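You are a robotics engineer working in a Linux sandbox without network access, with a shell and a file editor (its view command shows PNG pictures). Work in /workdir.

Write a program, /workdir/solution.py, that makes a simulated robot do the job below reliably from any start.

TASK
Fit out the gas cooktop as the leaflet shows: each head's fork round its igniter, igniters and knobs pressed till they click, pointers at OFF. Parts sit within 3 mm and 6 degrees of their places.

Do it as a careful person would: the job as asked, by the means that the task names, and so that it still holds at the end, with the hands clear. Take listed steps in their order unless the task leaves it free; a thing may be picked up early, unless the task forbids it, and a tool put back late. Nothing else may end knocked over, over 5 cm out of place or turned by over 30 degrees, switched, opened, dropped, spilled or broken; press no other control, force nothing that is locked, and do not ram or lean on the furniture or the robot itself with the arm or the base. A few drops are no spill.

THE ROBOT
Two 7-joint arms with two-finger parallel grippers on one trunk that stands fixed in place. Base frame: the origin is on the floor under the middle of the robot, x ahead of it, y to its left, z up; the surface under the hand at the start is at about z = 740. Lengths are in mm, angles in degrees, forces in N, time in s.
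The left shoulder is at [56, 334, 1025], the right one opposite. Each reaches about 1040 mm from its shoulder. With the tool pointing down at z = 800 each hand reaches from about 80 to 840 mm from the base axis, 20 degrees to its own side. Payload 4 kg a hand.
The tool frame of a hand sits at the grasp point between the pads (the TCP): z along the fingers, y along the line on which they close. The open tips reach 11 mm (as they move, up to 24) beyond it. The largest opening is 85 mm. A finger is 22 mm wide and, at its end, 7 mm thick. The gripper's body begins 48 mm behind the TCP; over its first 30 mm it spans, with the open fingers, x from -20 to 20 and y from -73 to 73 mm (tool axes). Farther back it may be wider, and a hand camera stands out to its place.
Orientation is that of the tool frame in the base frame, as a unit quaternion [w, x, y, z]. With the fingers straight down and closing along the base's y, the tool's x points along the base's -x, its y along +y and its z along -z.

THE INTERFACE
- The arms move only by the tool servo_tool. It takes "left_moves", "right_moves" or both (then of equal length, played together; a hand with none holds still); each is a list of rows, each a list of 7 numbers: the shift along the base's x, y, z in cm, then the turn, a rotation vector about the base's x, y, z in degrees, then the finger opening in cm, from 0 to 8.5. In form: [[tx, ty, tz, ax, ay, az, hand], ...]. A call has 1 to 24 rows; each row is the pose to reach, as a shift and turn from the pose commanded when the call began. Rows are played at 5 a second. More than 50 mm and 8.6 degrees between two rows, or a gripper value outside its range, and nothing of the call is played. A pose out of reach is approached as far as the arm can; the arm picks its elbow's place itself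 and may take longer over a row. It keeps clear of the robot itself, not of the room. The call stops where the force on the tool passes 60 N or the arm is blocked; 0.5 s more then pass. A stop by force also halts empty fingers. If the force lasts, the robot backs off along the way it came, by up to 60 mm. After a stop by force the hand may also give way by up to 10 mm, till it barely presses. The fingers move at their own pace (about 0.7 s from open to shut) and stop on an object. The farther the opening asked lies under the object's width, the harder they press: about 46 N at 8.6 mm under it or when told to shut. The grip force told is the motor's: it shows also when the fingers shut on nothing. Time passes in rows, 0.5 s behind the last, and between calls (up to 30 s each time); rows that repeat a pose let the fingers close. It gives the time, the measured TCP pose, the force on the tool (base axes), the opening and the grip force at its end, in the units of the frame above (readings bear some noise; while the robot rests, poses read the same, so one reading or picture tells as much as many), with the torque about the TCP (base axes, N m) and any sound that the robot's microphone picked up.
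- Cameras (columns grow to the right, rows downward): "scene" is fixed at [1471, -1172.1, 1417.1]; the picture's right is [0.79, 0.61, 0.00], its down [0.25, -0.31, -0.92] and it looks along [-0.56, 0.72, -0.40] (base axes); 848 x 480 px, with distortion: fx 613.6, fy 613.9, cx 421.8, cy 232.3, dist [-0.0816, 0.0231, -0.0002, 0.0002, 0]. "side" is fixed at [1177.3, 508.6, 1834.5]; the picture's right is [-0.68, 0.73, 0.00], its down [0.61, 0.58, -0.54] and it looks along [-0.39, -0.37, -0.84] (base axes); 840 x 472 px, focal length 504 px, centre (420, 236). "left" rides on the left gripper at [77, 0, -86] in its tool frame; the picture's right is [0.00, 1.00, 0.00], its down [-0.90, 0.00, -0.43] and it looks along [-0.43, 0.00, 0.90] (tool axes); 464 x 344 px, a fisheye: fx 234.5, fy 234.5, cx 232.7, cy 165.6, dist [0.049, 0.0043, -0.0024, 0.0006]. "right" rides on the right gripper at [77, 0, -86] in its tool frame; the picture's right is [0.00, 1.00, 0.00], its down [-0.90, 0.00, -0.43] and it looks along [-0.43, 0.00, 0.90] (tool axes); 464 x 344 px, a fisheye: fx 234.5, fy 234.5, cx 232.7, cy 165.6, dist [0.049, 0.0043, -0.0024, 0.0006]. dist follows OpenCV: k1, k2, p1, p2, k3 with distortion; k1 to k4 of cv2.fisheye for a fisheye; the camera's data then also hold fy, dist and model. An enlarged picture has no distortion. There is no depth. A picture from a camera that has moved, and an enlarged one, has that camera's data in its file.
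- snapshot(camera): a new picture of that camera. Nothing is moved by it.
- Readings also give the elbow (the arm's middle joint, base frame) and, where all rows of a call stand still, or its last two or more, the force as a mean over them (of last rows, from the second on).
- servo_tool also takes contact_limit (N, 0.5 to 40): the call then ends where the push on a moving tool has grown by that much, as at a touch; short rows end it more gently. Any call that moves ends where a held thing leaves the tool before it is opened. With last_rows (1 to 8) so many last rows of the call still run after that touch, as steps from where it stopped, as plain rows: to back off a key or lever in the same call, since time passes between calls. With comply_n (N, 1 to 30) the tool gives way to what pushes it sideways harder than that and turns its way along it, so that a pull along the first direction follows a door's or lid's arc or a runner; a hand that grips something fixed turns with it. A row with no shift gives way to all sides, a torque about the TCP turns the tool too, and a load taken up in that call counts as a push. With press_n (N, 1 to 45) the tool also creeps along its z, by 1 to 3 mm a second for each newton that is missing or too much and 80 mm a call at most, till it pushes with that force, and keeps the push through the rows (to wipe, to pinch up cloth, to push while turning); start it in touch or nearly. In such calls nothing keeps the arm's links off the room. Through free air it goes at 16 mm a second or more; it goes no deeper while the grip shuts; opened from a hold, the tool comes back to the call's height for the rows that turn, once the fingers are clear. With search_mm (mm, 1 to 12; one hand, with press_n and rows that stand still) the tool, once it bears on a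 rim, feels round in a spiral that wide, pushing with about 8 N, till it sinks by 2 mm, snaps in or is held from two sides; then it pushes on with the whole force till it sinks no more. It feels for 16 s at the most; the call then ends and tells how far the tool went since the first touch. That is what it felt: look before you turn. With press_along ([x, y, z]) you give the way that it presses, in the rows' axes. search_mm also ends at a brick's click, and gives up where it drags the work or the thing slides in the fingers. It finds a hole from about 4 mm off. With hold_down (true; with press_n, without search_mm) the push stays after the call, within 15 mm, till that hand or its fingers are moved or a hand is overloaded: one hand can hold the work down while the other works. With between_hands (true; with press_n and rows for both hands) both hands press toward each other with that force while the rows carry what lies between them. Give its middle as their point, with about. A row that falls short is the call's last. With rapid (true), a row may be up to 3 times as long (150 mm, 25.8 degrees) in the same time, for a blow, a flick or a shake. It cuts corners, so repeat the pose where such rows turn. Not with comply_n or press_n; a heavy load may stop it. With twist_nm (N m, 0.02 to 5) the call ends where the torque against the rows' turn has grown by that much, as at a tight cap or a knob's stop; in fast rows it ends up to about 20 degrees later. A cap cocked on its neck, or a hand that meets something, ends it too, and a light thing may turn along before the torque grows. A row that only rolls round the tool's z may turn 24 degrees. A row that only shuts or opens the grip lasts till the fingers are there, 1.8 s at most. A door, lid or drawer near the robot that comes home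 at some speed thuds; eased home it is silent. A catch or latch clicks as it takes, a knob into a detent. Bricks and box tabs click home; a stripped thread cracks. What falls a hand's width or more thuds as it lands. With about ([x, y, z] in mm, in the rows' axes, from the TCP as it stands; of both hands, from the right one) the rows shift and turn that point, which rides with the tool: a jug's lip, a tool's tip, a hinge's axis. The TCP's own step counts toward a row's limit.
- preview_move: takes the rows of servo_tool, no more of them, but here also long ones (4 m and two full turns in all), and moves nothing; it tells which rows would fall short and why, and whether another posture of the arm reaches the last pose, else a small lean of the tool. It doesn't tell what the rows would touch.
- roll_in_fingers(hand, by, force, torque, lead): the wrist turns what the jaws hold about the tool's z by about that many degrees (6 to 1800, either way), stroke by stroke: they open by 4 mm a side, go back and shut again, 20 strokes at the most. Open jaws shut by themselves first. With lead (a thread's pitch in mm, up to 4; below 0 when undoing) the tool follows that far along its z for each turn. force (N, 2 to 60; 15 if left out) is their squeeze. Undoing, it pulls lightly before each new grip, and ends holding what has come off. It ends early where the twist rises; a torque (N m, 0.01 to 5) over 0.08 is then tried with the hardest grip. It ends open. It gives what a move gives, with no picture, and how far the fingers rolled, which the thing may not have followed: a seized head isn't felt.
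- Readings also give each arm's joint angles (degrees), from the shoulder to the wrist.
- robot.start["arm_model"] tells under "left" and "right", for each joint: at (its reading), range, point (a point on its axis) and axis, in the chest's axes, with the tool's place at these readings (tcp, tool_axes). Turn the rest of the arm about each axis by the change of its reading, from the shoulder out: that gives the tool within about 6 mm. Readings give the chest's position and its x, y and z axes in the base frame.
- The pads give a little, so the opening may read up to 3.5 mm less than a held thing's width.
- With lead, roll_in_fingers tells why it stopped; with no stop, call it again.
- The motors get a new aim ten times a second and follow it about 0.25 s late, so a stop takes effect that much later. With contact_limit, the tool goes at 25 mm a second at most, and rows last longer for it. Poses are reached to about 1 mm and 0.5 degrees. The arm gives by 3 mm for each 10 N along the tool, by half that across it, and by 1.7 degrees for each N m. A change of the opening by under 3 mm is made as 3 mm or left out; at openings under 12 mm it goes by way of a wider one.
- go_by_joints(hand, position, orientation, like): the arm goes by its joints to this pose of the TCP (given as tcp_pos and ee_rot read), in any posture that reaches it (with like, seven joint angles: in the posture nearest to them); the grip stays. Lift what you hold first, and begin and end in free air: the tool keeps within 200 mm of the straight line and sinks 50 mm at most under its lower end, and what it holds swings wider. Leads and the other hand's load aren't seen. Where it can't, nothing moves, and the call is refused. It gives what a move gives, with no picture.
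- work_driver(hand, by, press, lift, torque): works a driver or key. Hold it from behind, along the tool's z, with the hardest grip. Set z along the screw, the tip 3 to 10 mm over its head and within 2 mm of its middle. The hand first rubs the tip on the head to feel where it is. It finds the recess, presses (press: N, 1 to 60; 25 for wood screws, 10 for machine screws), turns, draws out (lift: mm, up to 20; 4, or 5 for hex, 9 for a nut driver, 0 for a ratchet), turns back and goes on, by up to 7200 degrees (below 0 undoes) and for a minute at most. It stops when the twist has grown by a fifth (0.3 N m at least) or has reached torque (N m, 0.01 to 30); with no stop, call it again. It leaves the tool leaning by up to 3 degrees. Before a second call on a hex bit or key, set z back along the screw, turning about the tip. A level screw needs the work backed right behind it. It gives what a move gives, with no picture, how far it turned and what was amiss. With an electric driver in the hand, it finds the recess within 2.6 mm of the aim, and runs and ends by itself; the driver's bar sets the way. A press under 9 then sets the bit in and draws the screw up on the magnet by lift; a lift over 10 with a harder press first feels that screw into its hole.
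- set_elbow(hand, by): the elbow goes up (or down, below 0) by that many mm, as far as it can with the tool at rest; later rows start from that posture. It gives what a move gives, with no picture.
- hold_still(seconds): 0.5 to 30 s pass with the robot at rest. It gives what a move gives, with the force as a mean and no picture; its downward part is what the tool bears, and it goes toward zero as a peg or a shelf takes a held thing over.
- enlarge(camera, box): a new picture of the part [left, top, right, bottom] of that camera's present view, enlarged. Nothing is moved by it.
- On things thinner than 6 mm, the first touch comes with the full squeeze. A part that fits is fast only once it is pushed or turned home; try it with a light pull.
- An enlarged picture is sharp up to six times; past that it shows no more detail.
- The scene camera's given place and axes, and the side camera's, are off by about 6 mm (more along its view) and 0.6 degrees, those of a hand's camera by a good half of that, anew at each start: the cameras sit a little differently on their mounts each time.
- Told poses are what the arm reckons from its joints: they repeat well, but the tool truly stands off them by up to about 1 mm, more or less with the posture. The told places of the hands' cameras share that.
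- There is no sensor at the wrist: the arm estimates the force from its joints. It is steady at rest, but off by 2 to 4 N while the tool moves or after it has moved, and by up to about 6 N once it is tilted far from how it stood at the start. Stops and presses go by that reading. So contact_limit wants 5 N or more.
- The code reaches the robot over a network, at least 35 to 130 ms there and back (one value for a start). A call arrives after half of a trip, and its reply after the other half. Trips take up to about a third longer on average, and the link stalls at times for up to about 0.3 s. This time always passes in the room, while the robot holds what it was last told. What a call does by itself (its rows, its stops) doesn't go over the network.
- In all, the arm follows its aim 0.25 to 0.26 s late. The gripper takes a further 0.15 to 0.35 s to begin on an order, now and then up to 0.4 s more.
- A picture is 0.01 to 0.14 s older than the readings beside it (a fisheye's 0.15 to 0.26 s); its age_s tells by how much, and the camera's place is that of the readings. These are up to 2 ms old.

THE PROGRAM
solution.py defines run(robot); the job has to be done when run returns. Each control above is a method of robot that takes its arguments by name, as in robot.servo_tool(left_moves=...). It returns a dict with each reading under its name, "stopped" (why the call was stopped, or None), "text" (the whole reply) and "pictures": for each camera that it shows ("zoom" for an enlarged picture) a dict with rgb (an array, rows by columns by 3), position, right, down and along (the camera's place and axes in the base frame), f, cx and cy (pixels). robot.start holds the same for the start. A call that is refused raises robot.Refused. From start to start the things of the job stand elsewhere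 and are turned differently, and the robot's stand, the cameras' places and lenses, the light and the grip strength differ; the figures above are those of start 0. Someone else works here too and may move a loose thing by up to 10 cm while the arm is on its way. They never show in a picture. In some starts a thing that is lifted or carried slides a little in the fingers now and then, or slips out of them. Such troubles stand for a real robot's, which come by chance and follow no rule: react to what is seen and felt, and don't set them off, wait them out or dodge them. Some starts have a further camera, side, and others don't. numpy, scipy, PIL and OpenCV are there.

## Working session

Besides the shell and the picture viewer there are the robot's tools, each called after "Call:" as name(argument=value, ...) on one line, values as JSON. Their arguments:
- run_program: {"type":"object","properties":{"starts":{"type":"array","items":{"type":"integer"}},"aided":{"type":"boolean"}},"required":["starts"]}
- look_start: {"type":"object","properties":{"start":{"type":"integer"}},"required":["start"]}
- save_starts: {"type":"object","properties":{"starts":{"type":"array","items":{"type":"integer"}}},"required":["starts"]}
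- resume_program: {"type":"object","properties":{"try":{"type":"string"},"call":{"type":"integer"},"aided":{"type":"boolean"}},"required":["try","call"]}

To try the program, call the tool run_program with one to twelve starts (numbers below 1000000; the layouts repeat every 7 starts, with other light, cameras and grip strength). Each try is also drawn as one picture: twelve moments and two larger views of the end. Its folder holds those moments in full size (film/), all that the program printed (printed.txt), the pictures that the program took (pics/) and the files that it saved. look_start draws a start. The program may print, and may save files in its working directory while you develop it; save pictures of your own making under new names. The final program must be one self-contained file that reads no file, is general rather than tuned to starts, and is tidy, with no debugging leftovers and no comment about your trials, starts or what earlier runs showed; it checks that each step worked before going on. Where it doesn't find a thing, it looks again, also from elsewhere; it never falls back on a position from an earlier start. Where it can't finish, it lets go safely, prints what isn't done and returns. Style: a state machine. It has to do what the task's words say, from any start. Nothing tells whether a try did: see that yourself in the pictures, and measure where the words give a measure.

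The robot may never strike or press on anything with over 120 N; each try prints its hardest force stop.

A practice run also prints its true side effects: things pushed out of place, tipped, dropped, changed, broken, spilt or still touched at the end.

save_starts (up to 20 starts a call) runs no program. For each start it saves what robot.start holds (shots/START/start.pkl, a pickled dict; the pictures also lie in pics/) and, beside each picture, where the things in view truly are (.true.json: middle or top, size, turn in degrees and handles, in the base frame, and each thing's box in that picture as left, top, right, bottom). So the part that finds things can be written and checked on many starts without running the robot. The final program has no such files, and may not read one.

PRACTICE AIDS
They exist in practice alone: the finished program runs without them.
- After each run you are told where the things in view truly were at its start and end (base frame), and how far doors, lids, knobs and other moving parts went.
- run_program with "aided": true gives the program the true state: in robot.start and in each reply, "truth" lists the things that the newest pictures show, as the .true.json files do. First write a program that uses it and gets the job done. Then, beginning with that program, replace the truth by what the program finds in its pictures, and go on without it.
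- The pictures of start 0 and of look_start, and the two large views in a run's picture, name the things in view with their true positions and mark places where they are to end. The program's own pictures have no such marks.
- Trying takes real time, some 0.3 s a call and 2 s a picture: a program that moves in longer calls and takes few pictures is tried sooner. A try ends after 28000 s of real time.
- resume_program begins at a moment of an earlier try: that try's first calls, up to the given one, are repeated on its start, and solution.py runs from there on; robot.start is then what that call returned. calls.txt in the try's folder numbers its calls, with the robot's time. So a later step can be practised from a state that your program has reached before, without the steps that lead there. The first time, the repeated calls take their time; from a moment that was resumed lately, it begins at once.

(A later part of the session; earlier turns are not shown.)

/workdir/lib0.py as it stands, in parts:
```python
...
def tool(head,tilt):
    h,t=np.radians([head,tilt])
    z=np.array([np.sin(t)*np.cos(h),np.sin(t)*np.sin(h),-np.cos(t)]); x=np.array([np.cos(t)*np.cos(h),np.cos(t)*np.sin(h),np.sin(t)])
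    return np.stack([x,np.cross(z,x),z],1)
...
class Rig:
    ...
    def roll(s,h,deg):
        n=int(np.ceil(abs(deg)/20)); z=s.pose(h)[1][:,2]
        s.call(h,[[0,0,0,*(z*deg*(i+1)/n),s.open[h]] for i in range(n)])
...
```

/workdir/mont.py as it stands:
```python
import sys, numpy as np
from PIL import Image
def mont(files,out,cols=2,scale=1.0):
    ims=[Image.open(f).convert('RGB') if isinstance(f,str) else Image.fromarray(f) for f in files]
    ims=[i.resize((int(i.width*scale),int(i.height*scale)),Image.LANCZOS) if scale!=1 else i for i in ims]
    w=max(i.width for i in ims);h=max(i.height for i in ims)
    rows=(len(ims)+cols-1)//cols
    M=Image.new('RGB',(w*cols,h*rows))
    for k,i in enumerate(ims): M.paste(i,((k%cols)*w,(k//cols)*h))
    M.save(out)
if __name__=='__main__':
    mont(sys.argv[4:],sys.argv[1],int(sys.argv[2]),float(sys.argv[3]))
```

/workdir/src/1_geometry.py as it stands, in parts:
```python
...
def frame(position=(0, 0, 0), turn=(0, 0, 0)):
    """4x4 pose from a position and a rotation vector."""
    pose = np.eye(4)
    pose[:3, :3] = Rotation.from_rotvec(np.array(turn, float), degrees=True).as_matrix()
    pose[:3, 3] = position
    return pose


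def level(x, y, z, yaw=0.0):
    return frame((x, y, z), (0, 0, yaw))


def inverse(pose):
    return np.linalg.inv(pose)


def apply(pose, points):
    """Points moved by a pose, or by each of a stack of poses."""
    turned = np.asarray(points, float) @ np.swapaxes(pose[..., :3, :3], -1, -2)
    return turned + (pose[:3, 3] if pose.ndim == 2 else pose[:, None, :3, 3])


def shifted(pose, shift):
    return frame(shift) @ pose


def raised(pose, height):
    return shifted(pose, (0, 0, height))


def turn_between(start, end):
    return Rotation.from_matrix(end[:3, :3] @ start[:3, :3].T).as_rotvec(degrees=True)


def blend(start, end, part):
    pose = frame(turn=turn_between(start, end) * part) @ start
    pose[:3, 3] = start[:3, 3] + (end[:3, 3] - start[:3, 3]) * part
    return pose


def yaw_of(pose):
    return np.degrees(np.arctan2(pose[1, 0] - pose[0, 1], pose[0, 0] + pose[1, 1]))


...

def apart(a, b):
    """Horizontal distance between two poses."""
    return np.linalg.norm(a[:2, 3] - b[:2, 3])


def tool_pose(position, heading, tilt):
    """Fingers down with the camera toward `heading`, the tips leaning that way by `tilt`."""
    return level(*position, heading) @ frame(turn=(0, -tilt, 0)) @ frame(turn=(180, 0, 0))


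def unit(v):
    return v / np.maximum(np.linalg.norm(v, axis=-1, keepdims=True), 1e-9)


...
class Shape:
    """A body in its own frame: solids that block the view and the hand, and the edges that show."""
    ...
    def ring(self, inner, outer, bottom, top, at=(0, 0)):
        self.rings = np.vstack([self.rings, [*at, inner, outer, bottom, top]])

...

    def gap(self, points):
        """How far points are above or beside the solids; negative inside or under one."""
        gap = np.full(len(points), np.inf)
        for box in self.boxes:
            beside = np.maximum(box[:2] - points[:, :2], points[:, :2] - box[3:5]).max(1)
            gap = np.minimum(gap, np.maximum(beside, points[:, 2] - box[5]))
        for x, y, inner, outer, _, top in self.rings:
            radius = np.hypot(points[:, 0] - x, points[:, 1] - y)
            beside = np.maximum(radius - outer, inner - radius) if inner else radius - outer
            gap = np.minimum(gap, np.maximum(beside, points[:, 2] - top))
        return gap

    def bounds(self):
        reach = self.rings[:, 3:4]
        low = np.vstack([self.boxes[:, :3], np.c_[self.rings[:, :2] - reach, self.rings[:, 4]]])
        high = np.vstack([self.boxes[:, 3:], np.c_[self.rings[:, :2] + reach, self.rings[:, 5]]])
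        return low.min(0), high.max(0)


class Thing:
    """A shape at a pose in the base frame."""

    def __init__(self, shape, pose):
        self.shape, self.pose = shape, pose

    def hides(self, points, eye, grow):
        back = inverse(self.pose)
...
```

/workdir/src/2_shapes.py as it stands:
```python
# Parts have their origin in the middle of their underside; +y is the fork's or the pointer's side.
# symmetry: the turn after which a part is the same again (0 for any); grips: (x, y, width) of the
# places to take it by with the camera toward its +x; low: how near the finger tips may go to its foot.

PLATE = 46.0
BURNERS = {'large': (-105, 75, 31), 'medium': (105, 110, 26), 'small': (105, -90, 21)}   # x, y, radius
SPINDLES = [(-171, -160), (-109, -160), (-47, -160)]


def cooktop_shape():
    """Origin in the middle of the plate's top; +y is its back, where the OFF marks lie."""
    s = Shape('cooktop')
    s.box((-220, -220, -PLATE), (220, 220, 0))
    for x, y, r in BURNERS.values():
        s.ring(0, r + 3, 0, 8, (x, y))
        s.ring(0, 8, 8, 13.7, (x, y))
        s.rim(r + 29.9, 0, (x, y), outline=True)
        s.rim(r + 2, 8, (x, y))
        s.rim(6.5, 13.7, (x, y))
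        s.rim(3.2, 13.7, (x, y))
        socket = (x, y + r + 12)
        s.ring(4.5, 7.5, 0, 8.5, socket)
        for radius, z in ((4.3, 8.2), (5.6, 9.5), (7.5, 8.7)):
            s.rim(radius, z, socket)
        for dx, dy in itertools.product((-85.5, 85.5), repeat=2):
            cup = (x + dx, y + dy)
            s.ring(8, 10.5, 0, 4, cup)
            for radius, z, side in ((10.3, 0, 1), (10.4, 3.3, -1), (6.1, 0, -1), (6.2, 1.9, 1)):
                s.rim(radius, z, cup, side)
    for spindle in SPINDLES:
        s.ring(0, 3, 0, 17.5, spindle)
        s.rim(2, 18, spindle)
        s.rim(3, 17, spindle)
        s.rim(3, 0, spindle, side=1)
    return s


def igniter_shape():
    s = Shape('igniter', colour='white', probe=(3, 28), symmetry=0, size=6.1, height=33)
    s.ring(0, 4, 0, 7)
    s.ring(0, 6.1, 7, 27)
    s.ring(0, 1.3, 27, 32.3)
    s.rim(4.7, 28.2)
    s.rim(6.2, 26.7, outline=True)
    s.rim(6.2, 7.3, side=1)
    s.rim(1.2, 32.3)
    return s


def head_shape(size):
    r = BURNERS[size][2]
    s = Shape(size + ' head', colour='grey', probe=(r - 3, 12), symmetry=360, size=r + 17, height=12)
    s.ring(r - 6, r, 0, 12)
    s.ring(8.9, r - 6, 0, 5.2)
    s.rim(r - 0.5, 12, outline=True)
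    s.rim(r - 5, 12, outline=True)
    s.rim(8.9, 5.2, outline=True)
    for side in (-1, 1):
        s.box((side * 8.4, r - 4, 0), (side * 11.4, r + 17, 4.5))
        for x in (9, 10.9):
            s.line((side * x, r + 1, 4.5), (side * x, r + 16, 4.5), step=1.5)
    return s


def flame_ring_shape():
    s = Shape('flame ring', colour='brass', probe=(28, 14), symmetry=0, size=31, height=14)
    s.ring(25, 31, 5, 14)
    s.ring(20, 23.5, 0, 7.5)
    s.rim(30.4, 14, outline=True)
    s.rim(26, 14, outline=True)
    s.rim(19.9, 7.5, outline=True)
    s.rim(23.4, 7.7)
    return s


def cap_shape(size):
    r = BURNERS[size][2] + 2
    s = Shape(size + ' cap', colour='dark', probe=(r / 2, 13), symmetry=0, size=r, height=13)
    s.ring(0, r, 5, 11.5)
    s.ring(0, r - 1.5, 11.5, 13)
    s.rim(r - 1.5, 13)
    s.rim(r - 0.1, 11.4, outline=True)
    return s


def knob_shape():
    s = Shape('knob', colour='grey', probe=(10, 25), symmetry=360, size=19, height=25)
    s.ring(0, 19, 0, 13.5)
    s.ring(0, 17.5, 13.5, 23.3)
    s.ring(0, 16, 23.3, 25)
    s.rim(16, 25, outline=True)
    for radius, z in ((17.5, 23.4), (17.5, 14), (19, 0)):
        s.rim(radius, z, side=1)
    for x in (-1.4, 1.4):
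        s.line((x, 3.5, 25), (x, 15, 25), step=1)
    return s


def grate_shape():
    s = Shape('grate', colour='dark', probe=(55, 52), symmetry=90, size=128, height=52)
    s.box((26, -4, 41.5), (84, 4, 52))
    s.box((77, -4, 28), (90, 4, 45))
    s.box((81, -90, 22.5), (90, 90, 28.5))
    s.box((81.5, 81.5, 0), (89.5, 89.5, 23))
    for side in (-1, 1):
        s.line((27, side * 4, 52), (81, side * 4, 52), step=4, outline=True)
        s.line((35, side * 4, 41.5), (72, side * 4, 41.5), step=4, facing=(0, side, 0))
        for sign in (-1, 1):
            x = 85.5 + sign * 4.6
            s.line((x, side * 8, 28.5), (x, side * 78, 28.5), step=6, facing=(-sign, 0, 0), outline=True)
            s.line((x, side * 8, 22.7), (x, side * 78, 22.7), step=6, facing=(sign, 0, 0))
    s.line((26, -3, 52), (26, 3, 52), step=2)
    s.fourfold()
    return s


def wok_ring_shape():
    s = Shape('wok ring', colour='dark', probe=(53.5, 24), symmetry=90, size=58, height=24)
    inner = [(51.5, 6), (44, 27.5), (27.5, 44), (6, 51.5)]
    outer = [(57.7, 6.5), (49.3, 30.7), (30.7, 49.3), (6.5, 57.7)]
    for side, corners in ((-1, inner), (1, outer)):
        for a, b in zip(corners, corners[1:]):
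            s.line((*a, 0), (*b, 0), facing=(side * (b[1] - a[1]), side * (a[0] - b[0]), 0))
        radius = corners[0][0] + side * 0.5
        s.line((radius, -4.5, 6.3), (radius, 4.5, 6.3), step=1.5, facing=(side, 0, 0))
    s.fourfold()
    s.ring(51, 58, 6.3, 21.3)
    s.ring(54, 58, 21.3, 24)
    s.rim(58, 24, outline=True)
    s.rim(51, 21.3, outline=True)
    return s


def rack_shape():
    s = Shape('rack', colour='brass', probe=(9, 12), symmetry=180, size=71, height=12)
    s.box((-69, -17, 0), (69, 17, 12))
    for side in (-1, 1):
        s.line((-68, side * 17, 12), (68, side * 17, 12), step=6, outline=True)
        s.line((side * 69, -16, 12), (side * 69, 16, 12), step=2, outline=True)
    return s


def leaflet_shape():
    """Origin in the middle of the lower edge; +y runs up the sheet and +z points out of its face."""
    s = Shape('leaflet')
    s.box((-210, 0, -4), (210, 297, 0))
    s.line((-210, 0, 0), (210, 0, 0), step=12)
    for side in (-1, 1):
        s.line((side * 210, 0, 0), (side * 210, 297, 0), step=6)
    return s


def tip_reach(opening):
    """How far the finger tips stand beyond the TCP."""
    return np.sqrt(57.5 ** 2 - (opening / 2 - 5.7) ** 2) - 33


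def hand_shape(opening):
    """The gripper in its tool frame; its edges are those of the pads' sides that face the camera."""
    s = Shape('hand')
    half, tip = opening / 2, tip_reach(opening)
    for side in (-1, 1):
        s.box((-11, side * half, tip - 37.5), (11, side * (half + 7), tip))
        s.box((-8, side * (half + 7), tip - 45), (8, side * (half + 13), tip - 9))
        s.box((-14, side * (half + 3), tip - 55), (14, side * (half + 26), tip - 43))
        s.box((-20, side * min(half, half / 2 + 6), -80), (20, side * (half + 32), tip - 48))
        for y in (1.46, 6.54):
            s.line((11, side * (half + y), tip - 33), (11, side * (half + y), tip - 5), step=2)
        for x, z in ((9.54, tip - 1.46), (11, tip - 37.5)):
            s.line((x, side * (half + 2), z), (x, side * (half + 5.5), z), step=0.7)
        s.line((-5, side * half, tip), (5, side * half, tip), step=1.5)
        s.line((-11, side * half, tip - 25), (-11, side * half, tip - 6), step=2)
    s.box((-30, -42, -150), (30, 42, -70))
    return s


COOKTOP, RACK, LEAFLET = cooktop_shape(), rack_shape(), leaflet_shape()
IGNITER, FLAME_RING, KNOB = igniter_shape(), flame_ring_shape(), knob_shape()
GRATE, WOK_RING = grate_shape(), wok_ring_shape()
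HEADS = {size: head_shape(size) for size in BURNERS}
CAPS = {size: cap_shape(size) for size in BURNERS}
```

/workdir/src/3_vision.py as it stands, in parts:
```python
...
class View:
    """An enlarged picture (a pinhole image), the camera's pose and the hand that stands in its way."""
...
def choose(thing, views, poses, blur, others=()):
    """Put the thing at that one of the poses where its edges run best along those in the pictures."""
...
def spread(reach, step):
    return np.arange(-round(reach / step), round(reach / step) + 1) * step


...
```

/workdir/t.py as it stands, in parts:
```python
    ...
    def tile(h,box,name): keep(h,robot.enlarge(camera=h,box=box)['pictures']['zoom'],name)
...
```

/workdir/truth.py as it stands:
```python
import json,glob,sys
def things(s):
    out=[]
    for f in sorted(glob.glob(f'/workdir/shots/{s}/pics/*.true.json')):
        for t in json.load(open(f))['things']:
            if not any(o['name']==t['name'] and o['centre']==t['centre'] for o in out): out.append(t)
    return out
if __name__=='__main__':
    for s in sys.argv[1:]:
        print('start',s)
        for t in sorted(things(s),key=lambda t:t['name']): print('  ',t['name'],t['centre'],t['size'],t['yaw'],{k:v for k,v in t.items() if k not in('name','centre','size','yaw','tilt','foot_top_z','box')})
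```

View /workdir/v/a.png

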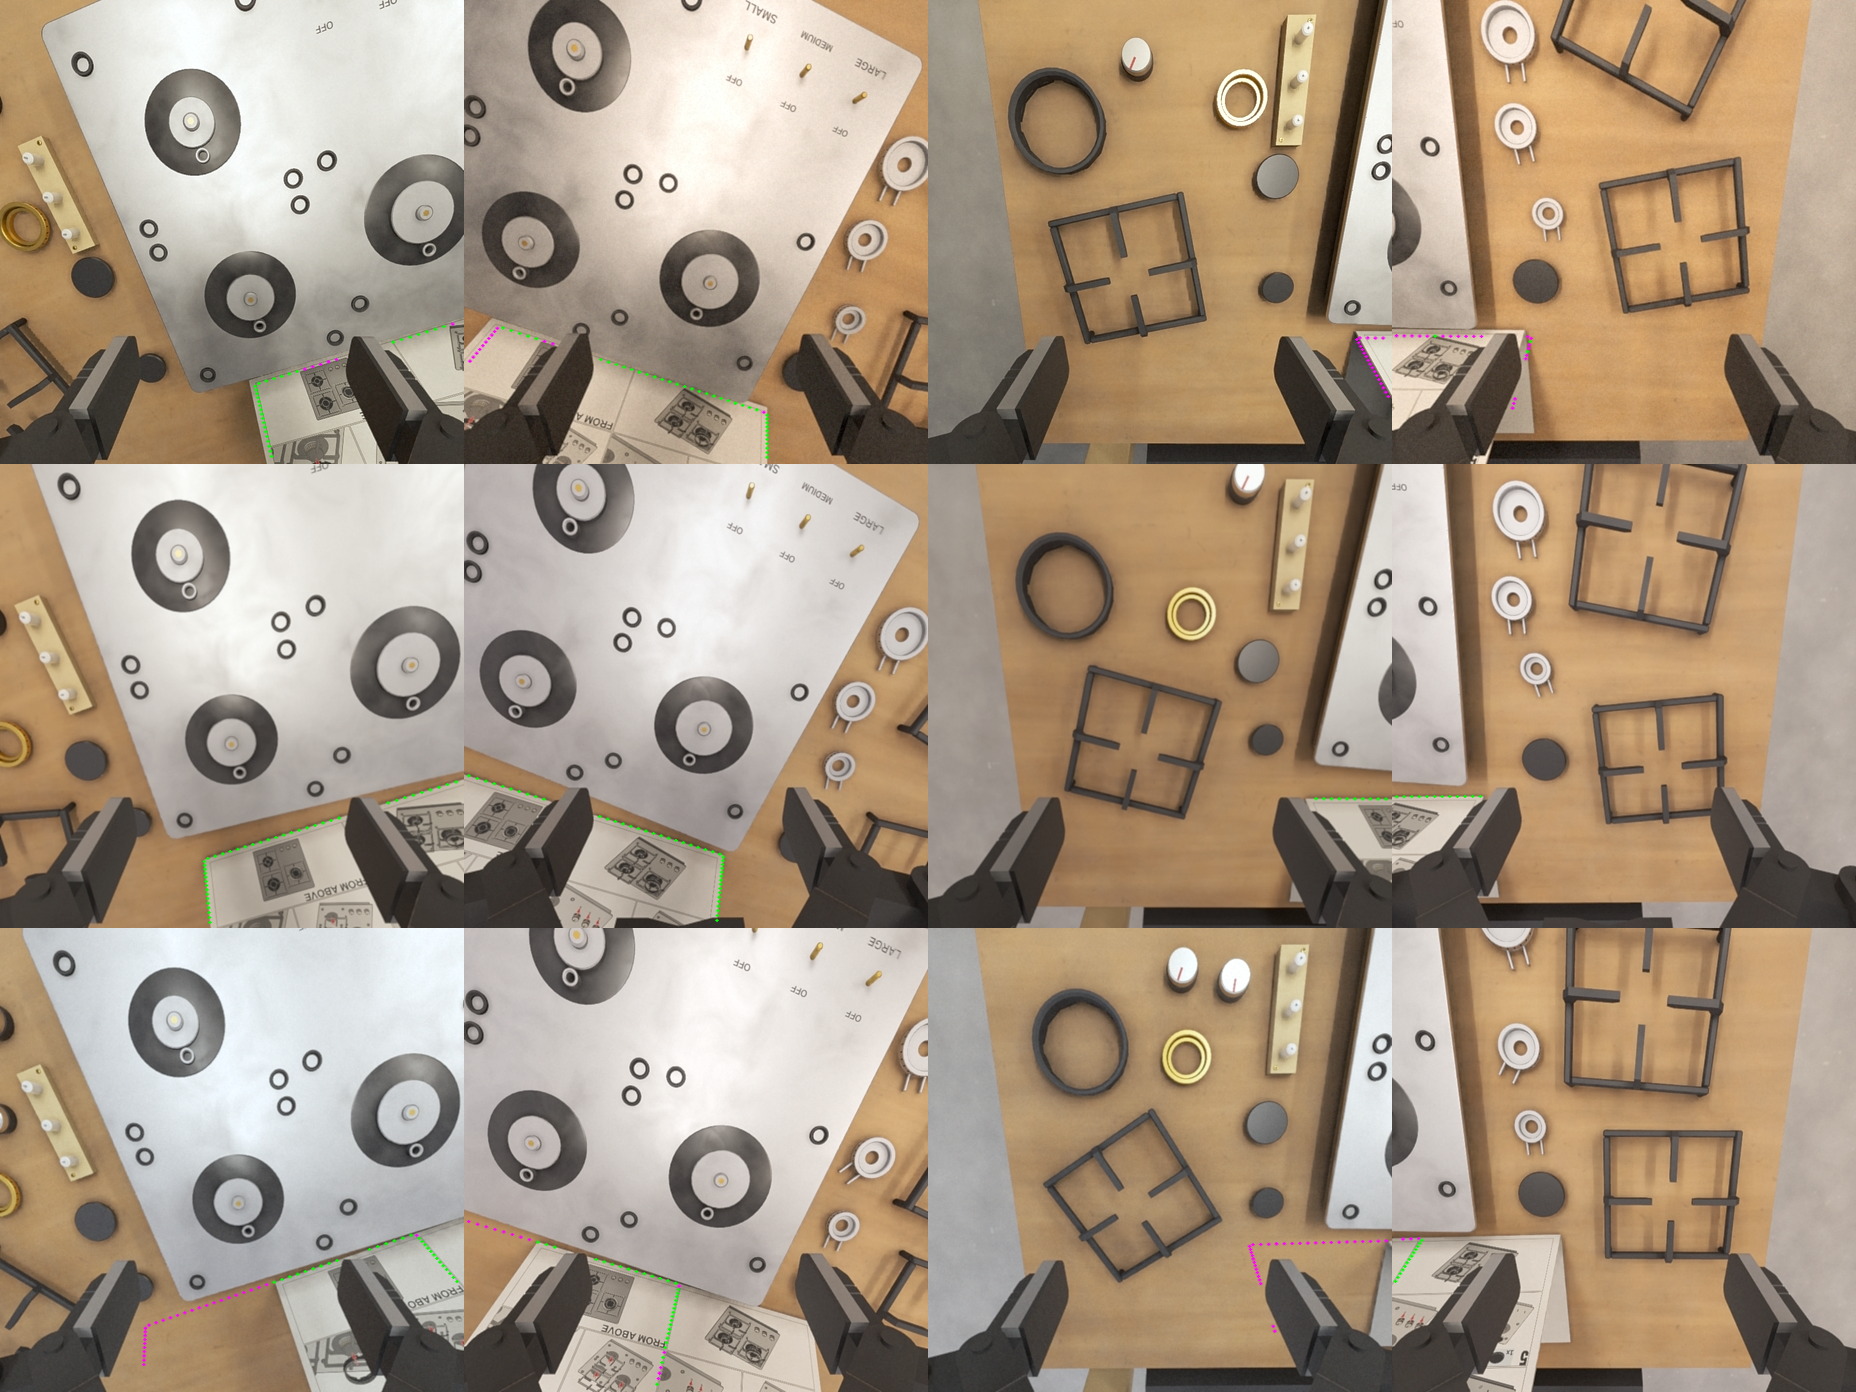

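```bash
cd /workdir && python3 - <<'E'
s=open('src/1_geometry.py').read()
a=s.index("    def gap(self, points):\n        \"\"\"How far"); b=s.index("    def bounds")
s=s[:a]+'''    def gap(self, points):
        """How far points are beside the solids that reach up to them; negative inside or under one."""
        gap = np.full(len(points), np.inf)
        for box in self.boxes:
            beside = np.maximum(box[:2] - points[:, :2], points[:, :2] - box[3:5]).max(1)
            gap = np.minimum(gap, np.where(points[:, 2] < box[5], beside, np.inf))
        for x, y, inner, outer, _, top in self.rings:
            radius = np.hypot(points[:, 0] - x, points[:, 1] - y)
            beside = np.maximum(radius - outer, inner - radius) if inner else radius - outer
            gap = np.minimum(gap, np.where(points[:, 2] < top, beside, np.inf))
        return gap

    def cloud(self, step):
        """Points over the solids; boxes larger than a finger's pad get them more thinly."""
        points = []
        for box in self.boxes:
            size = box[3:] - box[:3]
            counts = np.ceil(size / max(step, np.sort(size)[1] / 4)).astype(int)
            cells = np.array(list(np.ndindex(*counts + 1)))
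            points.append(box[:3] + cells[((cells == 0) | (cells == counts)).any(1)] / counts * size)
        for x, y, _, radius, bottom, _ in self.rings:
            angles = np.arange(0, 2 * np.pi, step / max(radius, step))
            points.append(np.c_[x + radius * np.cos(angles), y + radius * np.sin(angles), bottom + 0 * angles])
        return np.vstack(points)

'''+s[b:]
a=s.index("    def gap(self, points):\n        \"\"\"Like")
s=s[:a]+'''    def gap(self, points):
        """Like Shape.gap, but only worked out for points that are near."""
        local = apply(inverse(self.pose), points)
        low, high = self.shape.bounds()
        near = (local < high + [20, 20, 0]).all(1) & (local[:, :2] > low[:2] - 20).all(1)
        gap = np.full(len(points), np.inf)
        gap[near] = self.shape.gap(local[near])
        return gap


def clearance(clouds, things):
    """For each of a stack of point clouds, the least gap to any of the things."""
    points = clouds.reshape(-1, 3)
    gap = np.full(len(points), np.inf)
    for thing in things:
        low, high = thing.shape.bounds()
        near = points[:, 2] < thing.pose[2, 3] + high[2] + 10
        gap[near] = np.minimum(gap[near], thing.gap(points[near]))
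    return gap.reshape(clouds.shape[:2]).min(1)


'''
s=s.replace('''def unit(v):''','''def heading_of(tool):
    return np.degrees(np.arctan2(tool[..., 0, 1], -tool[..., 1, 1]))


def unit(v):''')
s=s.replace('''def apart(a, b):''','''def upright(pose):
    return level(*pose[:3, 3], yaw_of(pose))


def apart(a, b):''')
open('src/1_geometry.py','w').write(s)

s=open('src/2_shapes.py').read()
a=s.index("# Parts have their origin"); b=s.index("PLATE =")
s=s[:a]+'''# Parts have their origin in the middle of their underside; +y is the fork's or the pointer's side.
# symmetry: the turn after which a part is the same again (5 for round ones); size: its radius;
# probe: radius and height of a spot that has its colour; width: what the jaws close on;
# low: how near to its underside the finger tips go; grips: (x, heading) of the places to take it by.

'''+s[b:]
s=s.replace("Shape('igniter', colour='white', probe=(3, 28), symmetry=0, size=6.1, height=33)","Part('igniter', colour='light', probe=(3, 28), size=6.1, height=33, width=12.4, low=10)")
s=s.replace("Shape(size + ' head', colour='grey', probe=(r - 3, 12), symmetry=360, size=r + 17, height=12)","Part(size + ' head', colour='light', probe=(r - 3, 12), size=r + 17, height=12, width=2 * r, low=1.5,\n             symmetry=360)")
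s=s.replace("Shape('flame ring', colour='brass', probe=(28, 14), symmetry=0, size=31, height=14)","Part('flame ring', colour='light', probe=(28, 14), size=31, height=14, width=62, low=5.5)")
s=s.replace("Shape(size + ' cap', colour='dark', probe=(r / 2, 13), symmetry=0, size=r, height=13)","Part(size + ' cap', colour='dark', probe=(r / 2, 13), size=r, height=13, width=2 * r, low=3)")
s=s.replace("    s.ring(0, r, 5, 11.5)\n","    s.ring(0, r - 9, 0, 5)\n    s.ring(0, r, 5, 11.5)\n")
s=s.replace("Shape('knob', colour='grey', probe=(10, 25), symmetry=360, size=19, height=25)","Part('knob', colour='light', probe=(10, 25), size=19, height=25, width=38, low=2.5, symmetry=360)")
s=s.replace("Shape('grate', colour='dark', probe=(55, 52), symmetry=90, size=128, height=52)","Part('grate', colour='dark', probe=(55, 52), size=128, height=52, width=8, low=39, symmetry=90,\n             grips=[(37, 0), (37, 180)], turns=4)")
s=s.replace("Shape('wok ring', colour='dark', probe=(53.5, 24), symmetry=90, size=58, height=24)","Part('wok ring', colour='dark', probe=(56, 24), size=58, height=24, width=8, low=8.5, symmetry=90,\n             grips=[(54, 90), (54, -90)])")
s=s.replace("Shape('rack', colour='brass', probe=(9, 12), symmetry=180, size=71, height=12)","Shape('rack', colour='light', probe=(9, 12), size=71, height=12, symmetry=180)")
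s=s.replace('''def cooktop_shape():''','''class Part(Shape):
    symmetry, grips, turns = 5, [(0, 0)], 72


def cooktop_shape():''')
a=s.index("def leaflet_shape"); b=s.index("def tip_reach")
s=s[:a]+'''def leaflet_shape():
    """The sheet on its stand; origin in the middle of its lower edge, from which it leans toward +y."""
    s = Shape('leaflet')
    for z in range(0, 260, 26):
        s.box((-214, z * 0.577 - 4, z), (214, 200, z + 26))
    s.line((-210, -5, 0), (210, -5, 0), step=12)
    for side in (-1, 1):
        s.line((side * 210, -5, 0), (side * 210, 143.5, 257), step=6)
    return s


'''+s[b:]
s=s.replace('''    s.box((-30, -42, -150), (30, 42, -70))
    return s
''','''    s.box((-30, -42, -150), (30, 42, -70))
    return s


def hand_cloud(width):
    """Points over the hand, its camera and the wrist, with the jaws open round `width` and shut on it."""
    s, shut = hand_shape(width + PLAY), hand_shape(width)
    s.boxes = np.vstack([s.boxes, shut.boxes[[0, 4]] + np.outer([-1, 1], [0, 1, 0, 0, 1, 0])])
    s.box((30, -35, -135), (102, 35, -72))
    s.box((-48, -48, -350), (48, 48, -150))
    return s.cloud(4.0)
''')
s=s.replace("SPINDLES = [","PLAY = 9.0          # how much wider than a part the jaws open\nSPINDLES = [")
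open('src/2_shapes.py','w').write(s)
E
cat > src/4_arms.py <<'E'
# ---------------------------------------------------------------- arms

MOUNT = frame((77, 0, -85.5), (0, -25.5, 0)) @ level(0, 0, 0, 90)     # the hand camera in the tool frame
UPPER_ARM, FOREARM, WRIST = 421.0, 314.5, 309.5
READY_JOINTS = [-22, 26, -27, 69, 12, 87, -3]
ROWS_PER_CALL = 24


def leg(start, end, step):
    """Rows from one pose to another that begin and end gently, `step` mm apart at the most."""
    length = max(np.linalg.norm(end[:3, 3] - start[:3, 3]) / step, np.linalg.norm(turn_between(start, end)) / 7.5)
    count = max(int(np.ceil(1.5 * length)), 1)
    return [blend(start, end, part * part * (3 - 2 * part)) for part in np.arange(1, count + 1) / count]


class Arm:
    """One arm with its gripper and its camera."""

    def __init__(self, robot, name):
        self.robot, self.name, self.side = robot, name, 1 if name == 'left' else -1
        self.shoulder = np.array(robot.start['chest position']) + [58, self.side * 335, 0]
        self.lens = robot.start['pictures'][name]
        self.mount, self.opening = MOUNT, 85.0
        self.read(robot.start)

    def read(self, reply):
        w, x, y, z = reply[self.name + '_ee_rot']
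        self.pose = frame(reply[self.name + '_tcp_pos'], Rotation.from_quat([x, y, z, w]).as_rotvec(degrees=True))
        self.force = np.array(reply[self.name + '_ft_force'])
        self.width = reply[self.name + '_gripper_width']
        self.squeeze = reply[self.name + '_grip_force']
        self.stopped = reply.get('stopped')
        self.clicked = any(sound in str(reply.get('heard')) for sound in ('snap', 'click'))

    def strain(self, poses):
        """How awkward each of a stack of tool poses is; infinite where the arm should not go."""
        line = poses[:, :3, 3] - WRIST * poses[:, :3, 2] - self.shoulder
        reach, along = np.linalg.norm(line, axis=1), unit(line)
        outward = unit(np.cross([0, 0, self.side], along))
        lift = np.cos(0.26) * np.cross(along, outward) * self.side + np.sin(0.26) * outward
        ahead = (UPPER_ARM ** 2 - FOREARM ** 2 + reach ** 2) / (2 * reach)
        elbow = along * ahead[:, None] + lift * np.sqrt(np.maximum(UPPER_ARM ** 2 - ahead ** 2, 0))[:, None]
        bend = np.degrees(np.arccos(np.clip((unit(line - elbow) * poses[:, :3, 2]).sum(1), -1, 1)))
        twist = heading_of(poses) - np.degrees(np.arctan2(line[:, 1], line[:, 0]))
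        cost = (np.maximum(reach - 680, 0) / 30) ** 2 + (np.maximum(32 - bend, 0) / 12) ** 2 + (twist / 70) ** 2
        fine = (reach < 715) & (reach > 300) & (bend > 17) & (np.abs(twist) < 110) & (np.abs(heading_of(poses)) < 88)
        return np.where(fine, cost, np.inf)

    def servo(self, poses, **options):
        """Play poses as rows; False if the robot stopped on the way."""
        origin = self.pose
        for first in range(0, len(poses), ROWS_PER_CALL):
            batch = poses[first:first + ROWS_PER_CALL]
            rows = [np.r_[(pose - origin)[:3, 3] / 10, turn_between(origin, pose), self.opening / 10].tolist()
                    for pose in batch]
            self.read(self.robot.servo_tool(**{self.name + '_moves': rows}, **options))
            if self.stopped:
                return False
            origin = batch[-1]
        return True

    def follow(self, poses, step=45.0):
        """Straight legs through the poses, then a short rest."""
        rows, last = [], self.pose
        for pose in poses:
            more = leg(last, pose, step)
            if rows and len(rows) + len(more) + 3 > ROWS_PER_CALL:
                if not self.servo(rows):
                    return False
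                rows = []
            rows, last = rows + more, pose
        return self.servo(rows + [last] * 3)

    def settle(self, pose):
        """Creep onto a pose that is close by."""
        for _ in range(3):
            off = np.linalg.norm((pose - self.pose)[:3, 3] * [1, 1, 0.3])
            if off < 0.35 and np.linalg.norm(turn_between(self.pose, pose)) < 0.5:
                break
            if not self.follow([pose], 10):
                return False
        return True

    def feel(self, pose, step, limit=8):
        """Go slowly to a pose, or as far as a touch; True if it got there."""
        count = int(np.ceil(np.linalg.norm((pose - self.pose)[:3, 3]) / step))
        rows = [blend(self.pose, pose, part) for part in np.arange(1, count + 1) / count]
        return self.servo(rows + [pose], contact_limit=limit)

    def grip(self, opening):
        self.opening = min(opening, 85.0)
        self.servo([self.pose])

    def press(self, most, depth):
        """Push down in short steps until it clicks, the force is `most` or the tool has sunk by `depth`."""
        top, free, pushed = self.pose[2, 3], self.force[2], 0.0
        while not self.clicked and self.force[2] - free < most and top - self.pose[2, 3] < depth and pushed < 45:
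            pushed += 2.5
            if not self.servo([raised(self.pose, -2.5)] * 2):
                break
        clicked, excess = self.clicked, pushed - (top - self.pose[2, 3])
        if not self.stopped and excess > 1:
            self.servo(leg(self.pose, raised(self.pose, excess - 0.5), 10))
        return clicked or self.clicked

    def probe(self, force, reach):
        """Feel round for the hole, then push; True if it clicked."""
        self.servo([self.pose] * 3, press_n=force, press_along=[0, 0, -1], search_mm=reach)
        return self.clicked

    def unfold(self, pose):
        """Go by the joints into the working posture, with the camera in front."""
        if self.pose[2, 3] < pose[2, 3] + 10:
            self.follow([raised(self.pose, pose[2, 3] + 20 - self.pose[2, 3])])
        x, y, z, w = Rotation.from_matrix(pose[:3, :3]).as_quat().tolist()
        self.read(self.robot.go_by_joints(hand=self.name, position=pose[:3, 3].tolist(),
                                          orientation=[w, x, y, z], like=READY_JOINTS))
        self.read(self.robot.hold_still(seconds=0.5))

    def picture(self, box):
        picture = self.robot.enlarge(camera=self.name, box=[int(edge) for edge in box])['pictures']['zoom']
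        axes = np.transpose([picture['right'], picture['down'], picture['along']])
        told = frame(picture['position'], Rotation.from_matrix(axes).as_rotvec(degrees=True))
        self.pose = told @ inverse(MOUNT)
        return View(picture, self.pose @ self.mount, Thing(hand_shape(self.width), self.pose))

    def look(self, centre, radius):
        """A list with an enlarged picture of a ball in space; empty if its middle is out of view."""
        local = apply(inverse(self.pose @ self.mount), centre)
        angle, focal = np.arccos(unit(local)[2]), self.lens['f']
        pixel = [self.lens['cx'], self.lens['cy']] + unit(local[:2]) * focal * angle * (1 + 0.05 * angle ** 2)
        half = max(1.1 * focal * np.arcsin(min(radius / np.linalg.norm(local), 0.55)), 36)
        size = self.lens['rgb'].shape[1::-1]
        if (pixel < 0).any() or (pixel > size).any():
            return []
        return [self.picture([*np.maximum(pixel - half, 0), *np.minimum(pixel + half, size)])]

    def calibrate(self):
        """Find where the camera really sits from the open pads in its picture."""
        self.mount = MOUNT
        views = [self.picture(box) for box in ([90, 180, 210, 300], [255, 180, 375, 300])]
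        pads = views[0].hand
        for view in views:
            view.hand = None
        choose(pads, views, [pads.pose @ frame(d) for d in itertools.product(spread(12, 2), repeat=3)], 1.2)
        fit(pads, views, (4, 4, 4, 0.01, 0.01, 0.01), axes=pads.pose, windows=(2, 1.2))
        quality = fit(pads, views, (4, 4, 4, 0.35, 0.35, 0.35), axes=pads.pose, windows=(0.8, 0.5))
        self.mount = inverse(pads.pose) @ views[0].camera
        return quality > 0.7


E
cat > src/5_planner.py <<'E'
# ---------------------------------------------------------------- planning

TILTS = np.arange(0, 36, 5)
LOOK = 70.0         # how far over a part the hand looks at it


class Grasps:
    """The ways to take a part, as tool poses in its frame: [turn about its axis, grip and tilt]."""

    def __init__(self, shape):
        self.shape, self.cloud = shape, hand_cloud(shape.width)
        corner = frame((11, 0, -tip_reach(shape.width)))
        ways = [level(x, 0, shape.low, heading) @ tool_pose((0.18 * tilt - 11, 0, 0), 0, tilt) @ corner
                for x, heading in shape.grips for tilt in TILTS]
        self.poses = np.array([[level(0, 0, 0, turn * 360 / shape.turns) @ way for way in ways]
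                               for turn in range(shape.turns)])
        own = clearance(apply(self.poses.reshape(-1, 4, 4), self.cloud), [Thing(shape, np.eye(4))])
        tilts = np.tile(((TILTS - 12) / 16) ** 2, len(shape.grips))
        self.own = np.where(own.reshape(shape.turns, -1) > -1, tilts, np.inf)

    def costs(self, arms, pose, things):
        """The cost of each grasp of the part at this pose among these things: [arm, turn, way]."""
        tools = (pose @ self.poses).reshape(-1, 4, 4)
        costs = np.array([(arm.strain(tools) + arm.strain(raised(tools, LOOK))) / 2 for arm in arms])
        costs += self.own.ravel() / 2
        possible = np.isfinite(costs).any(0)
        if possible.any():
            clouds = apply(tools[possible], self.cloud)
            over = clouds[..., 2] - clouds[..., 2].min(1, keepdims=True)
            clouds[..., 2] -= np.minimum(0.3 * over, 8) + 0.5
            gap = clearance(clouds, things)
            costs[:, possible] += np.where(gap > 1, np.maximum(10 - gap, 0) ** 2 / 16, np.inf)
        return costs.reshape(len(arms), *self.own.shape)


def pairings(pick, place):
    """The best grasp for both ends of a move, for each turn of the part at its end: costs and indices."""
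    total = np.array([pick + np.roll(place, -turn, axis=1) for turn in range(pick.shape[1])])
    total = total.reshape(len(total), -1)
    return total.min(1), np.transpose(np.unravel_index(total.argmin(1), pick.shape))


def route(start, end, cloud, things):
    """The lowest way from one tool pose to another that keeps the cloud clear: up, across and down."""
    def clear(a, b):
        count = 2 + int(max(np.linalg.norm((b - a)[:3, 3]) / 10, np.linalg.norm(turn_between(a, b)) / 4))
        poses = np.array([blend(a, b, part) for part in np.linspace(0, 1, count)])
        return clearance(apply(poses, cloud) - [0, 0, 14], things).min() > 10

    def at(pose, height):
        return raised(pose, max(height - pose[2, 3], 0))

    middle = shifted(blend(start, end, 0.5), (80, 0, 0))
    for height in min(start[2, 3], end[2, 3]) + np.arange(0, 330, 15):
        for corners in ([start, end], [start, middle, end]):
            corners = [at(corner, height) for corner in corners]
            if all(clear(a, b) for a, b in zip(corners, corners[1:])):
                way = [start, *corners, end]
                return [b for a, b in zip(way, way[1:]) if not np.allclose(a, b)]
    return [at(start, height), at(end, height), end]


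E
cat > t11.py <<'E'
exec(open('/workdir/dev.py').read().replace('[1-3]','[1-5]'))
for sh in (IGNITER,HEADS['small'],HEADS['large'],FLAME_RING,CAPS['small'],KNOB,GRATE,WOK_RING):
    t0=time.time(); g=Grasps(sh); print(sh.name,len(g.cloud),len(sh.cloud(8)),np.isfinite(g.own).sum(0),'%.2f'%(time.time()-t0))
E
python3 t11.py
```

```text
igniter 1500 21 [72 72 72 72 72 72 72 72] 0.13
small head 1500 61 [44 42 54 50 56 62 58 64] 0.07
large head 1468 77 [60 58 52 64 64 62 64 66] 0.06
flame ring 1468 44 [72 72 72 72 72 72 72 72] 0.05
small cap 1500 47 [72 72 72 72 72 72 72 72] 0.05
knob 1500 42 [72 72 72 72 72 72 72 72] 0.09
grate 1500 952 [4 4 4 4 4 4 4 4 4 4 4 4 4 4 4 4] 0.02
wok ring 1500 92 [72 72 72 72 72 72 72 72 72 72 72 72 72 72 72 72] 0.19
```

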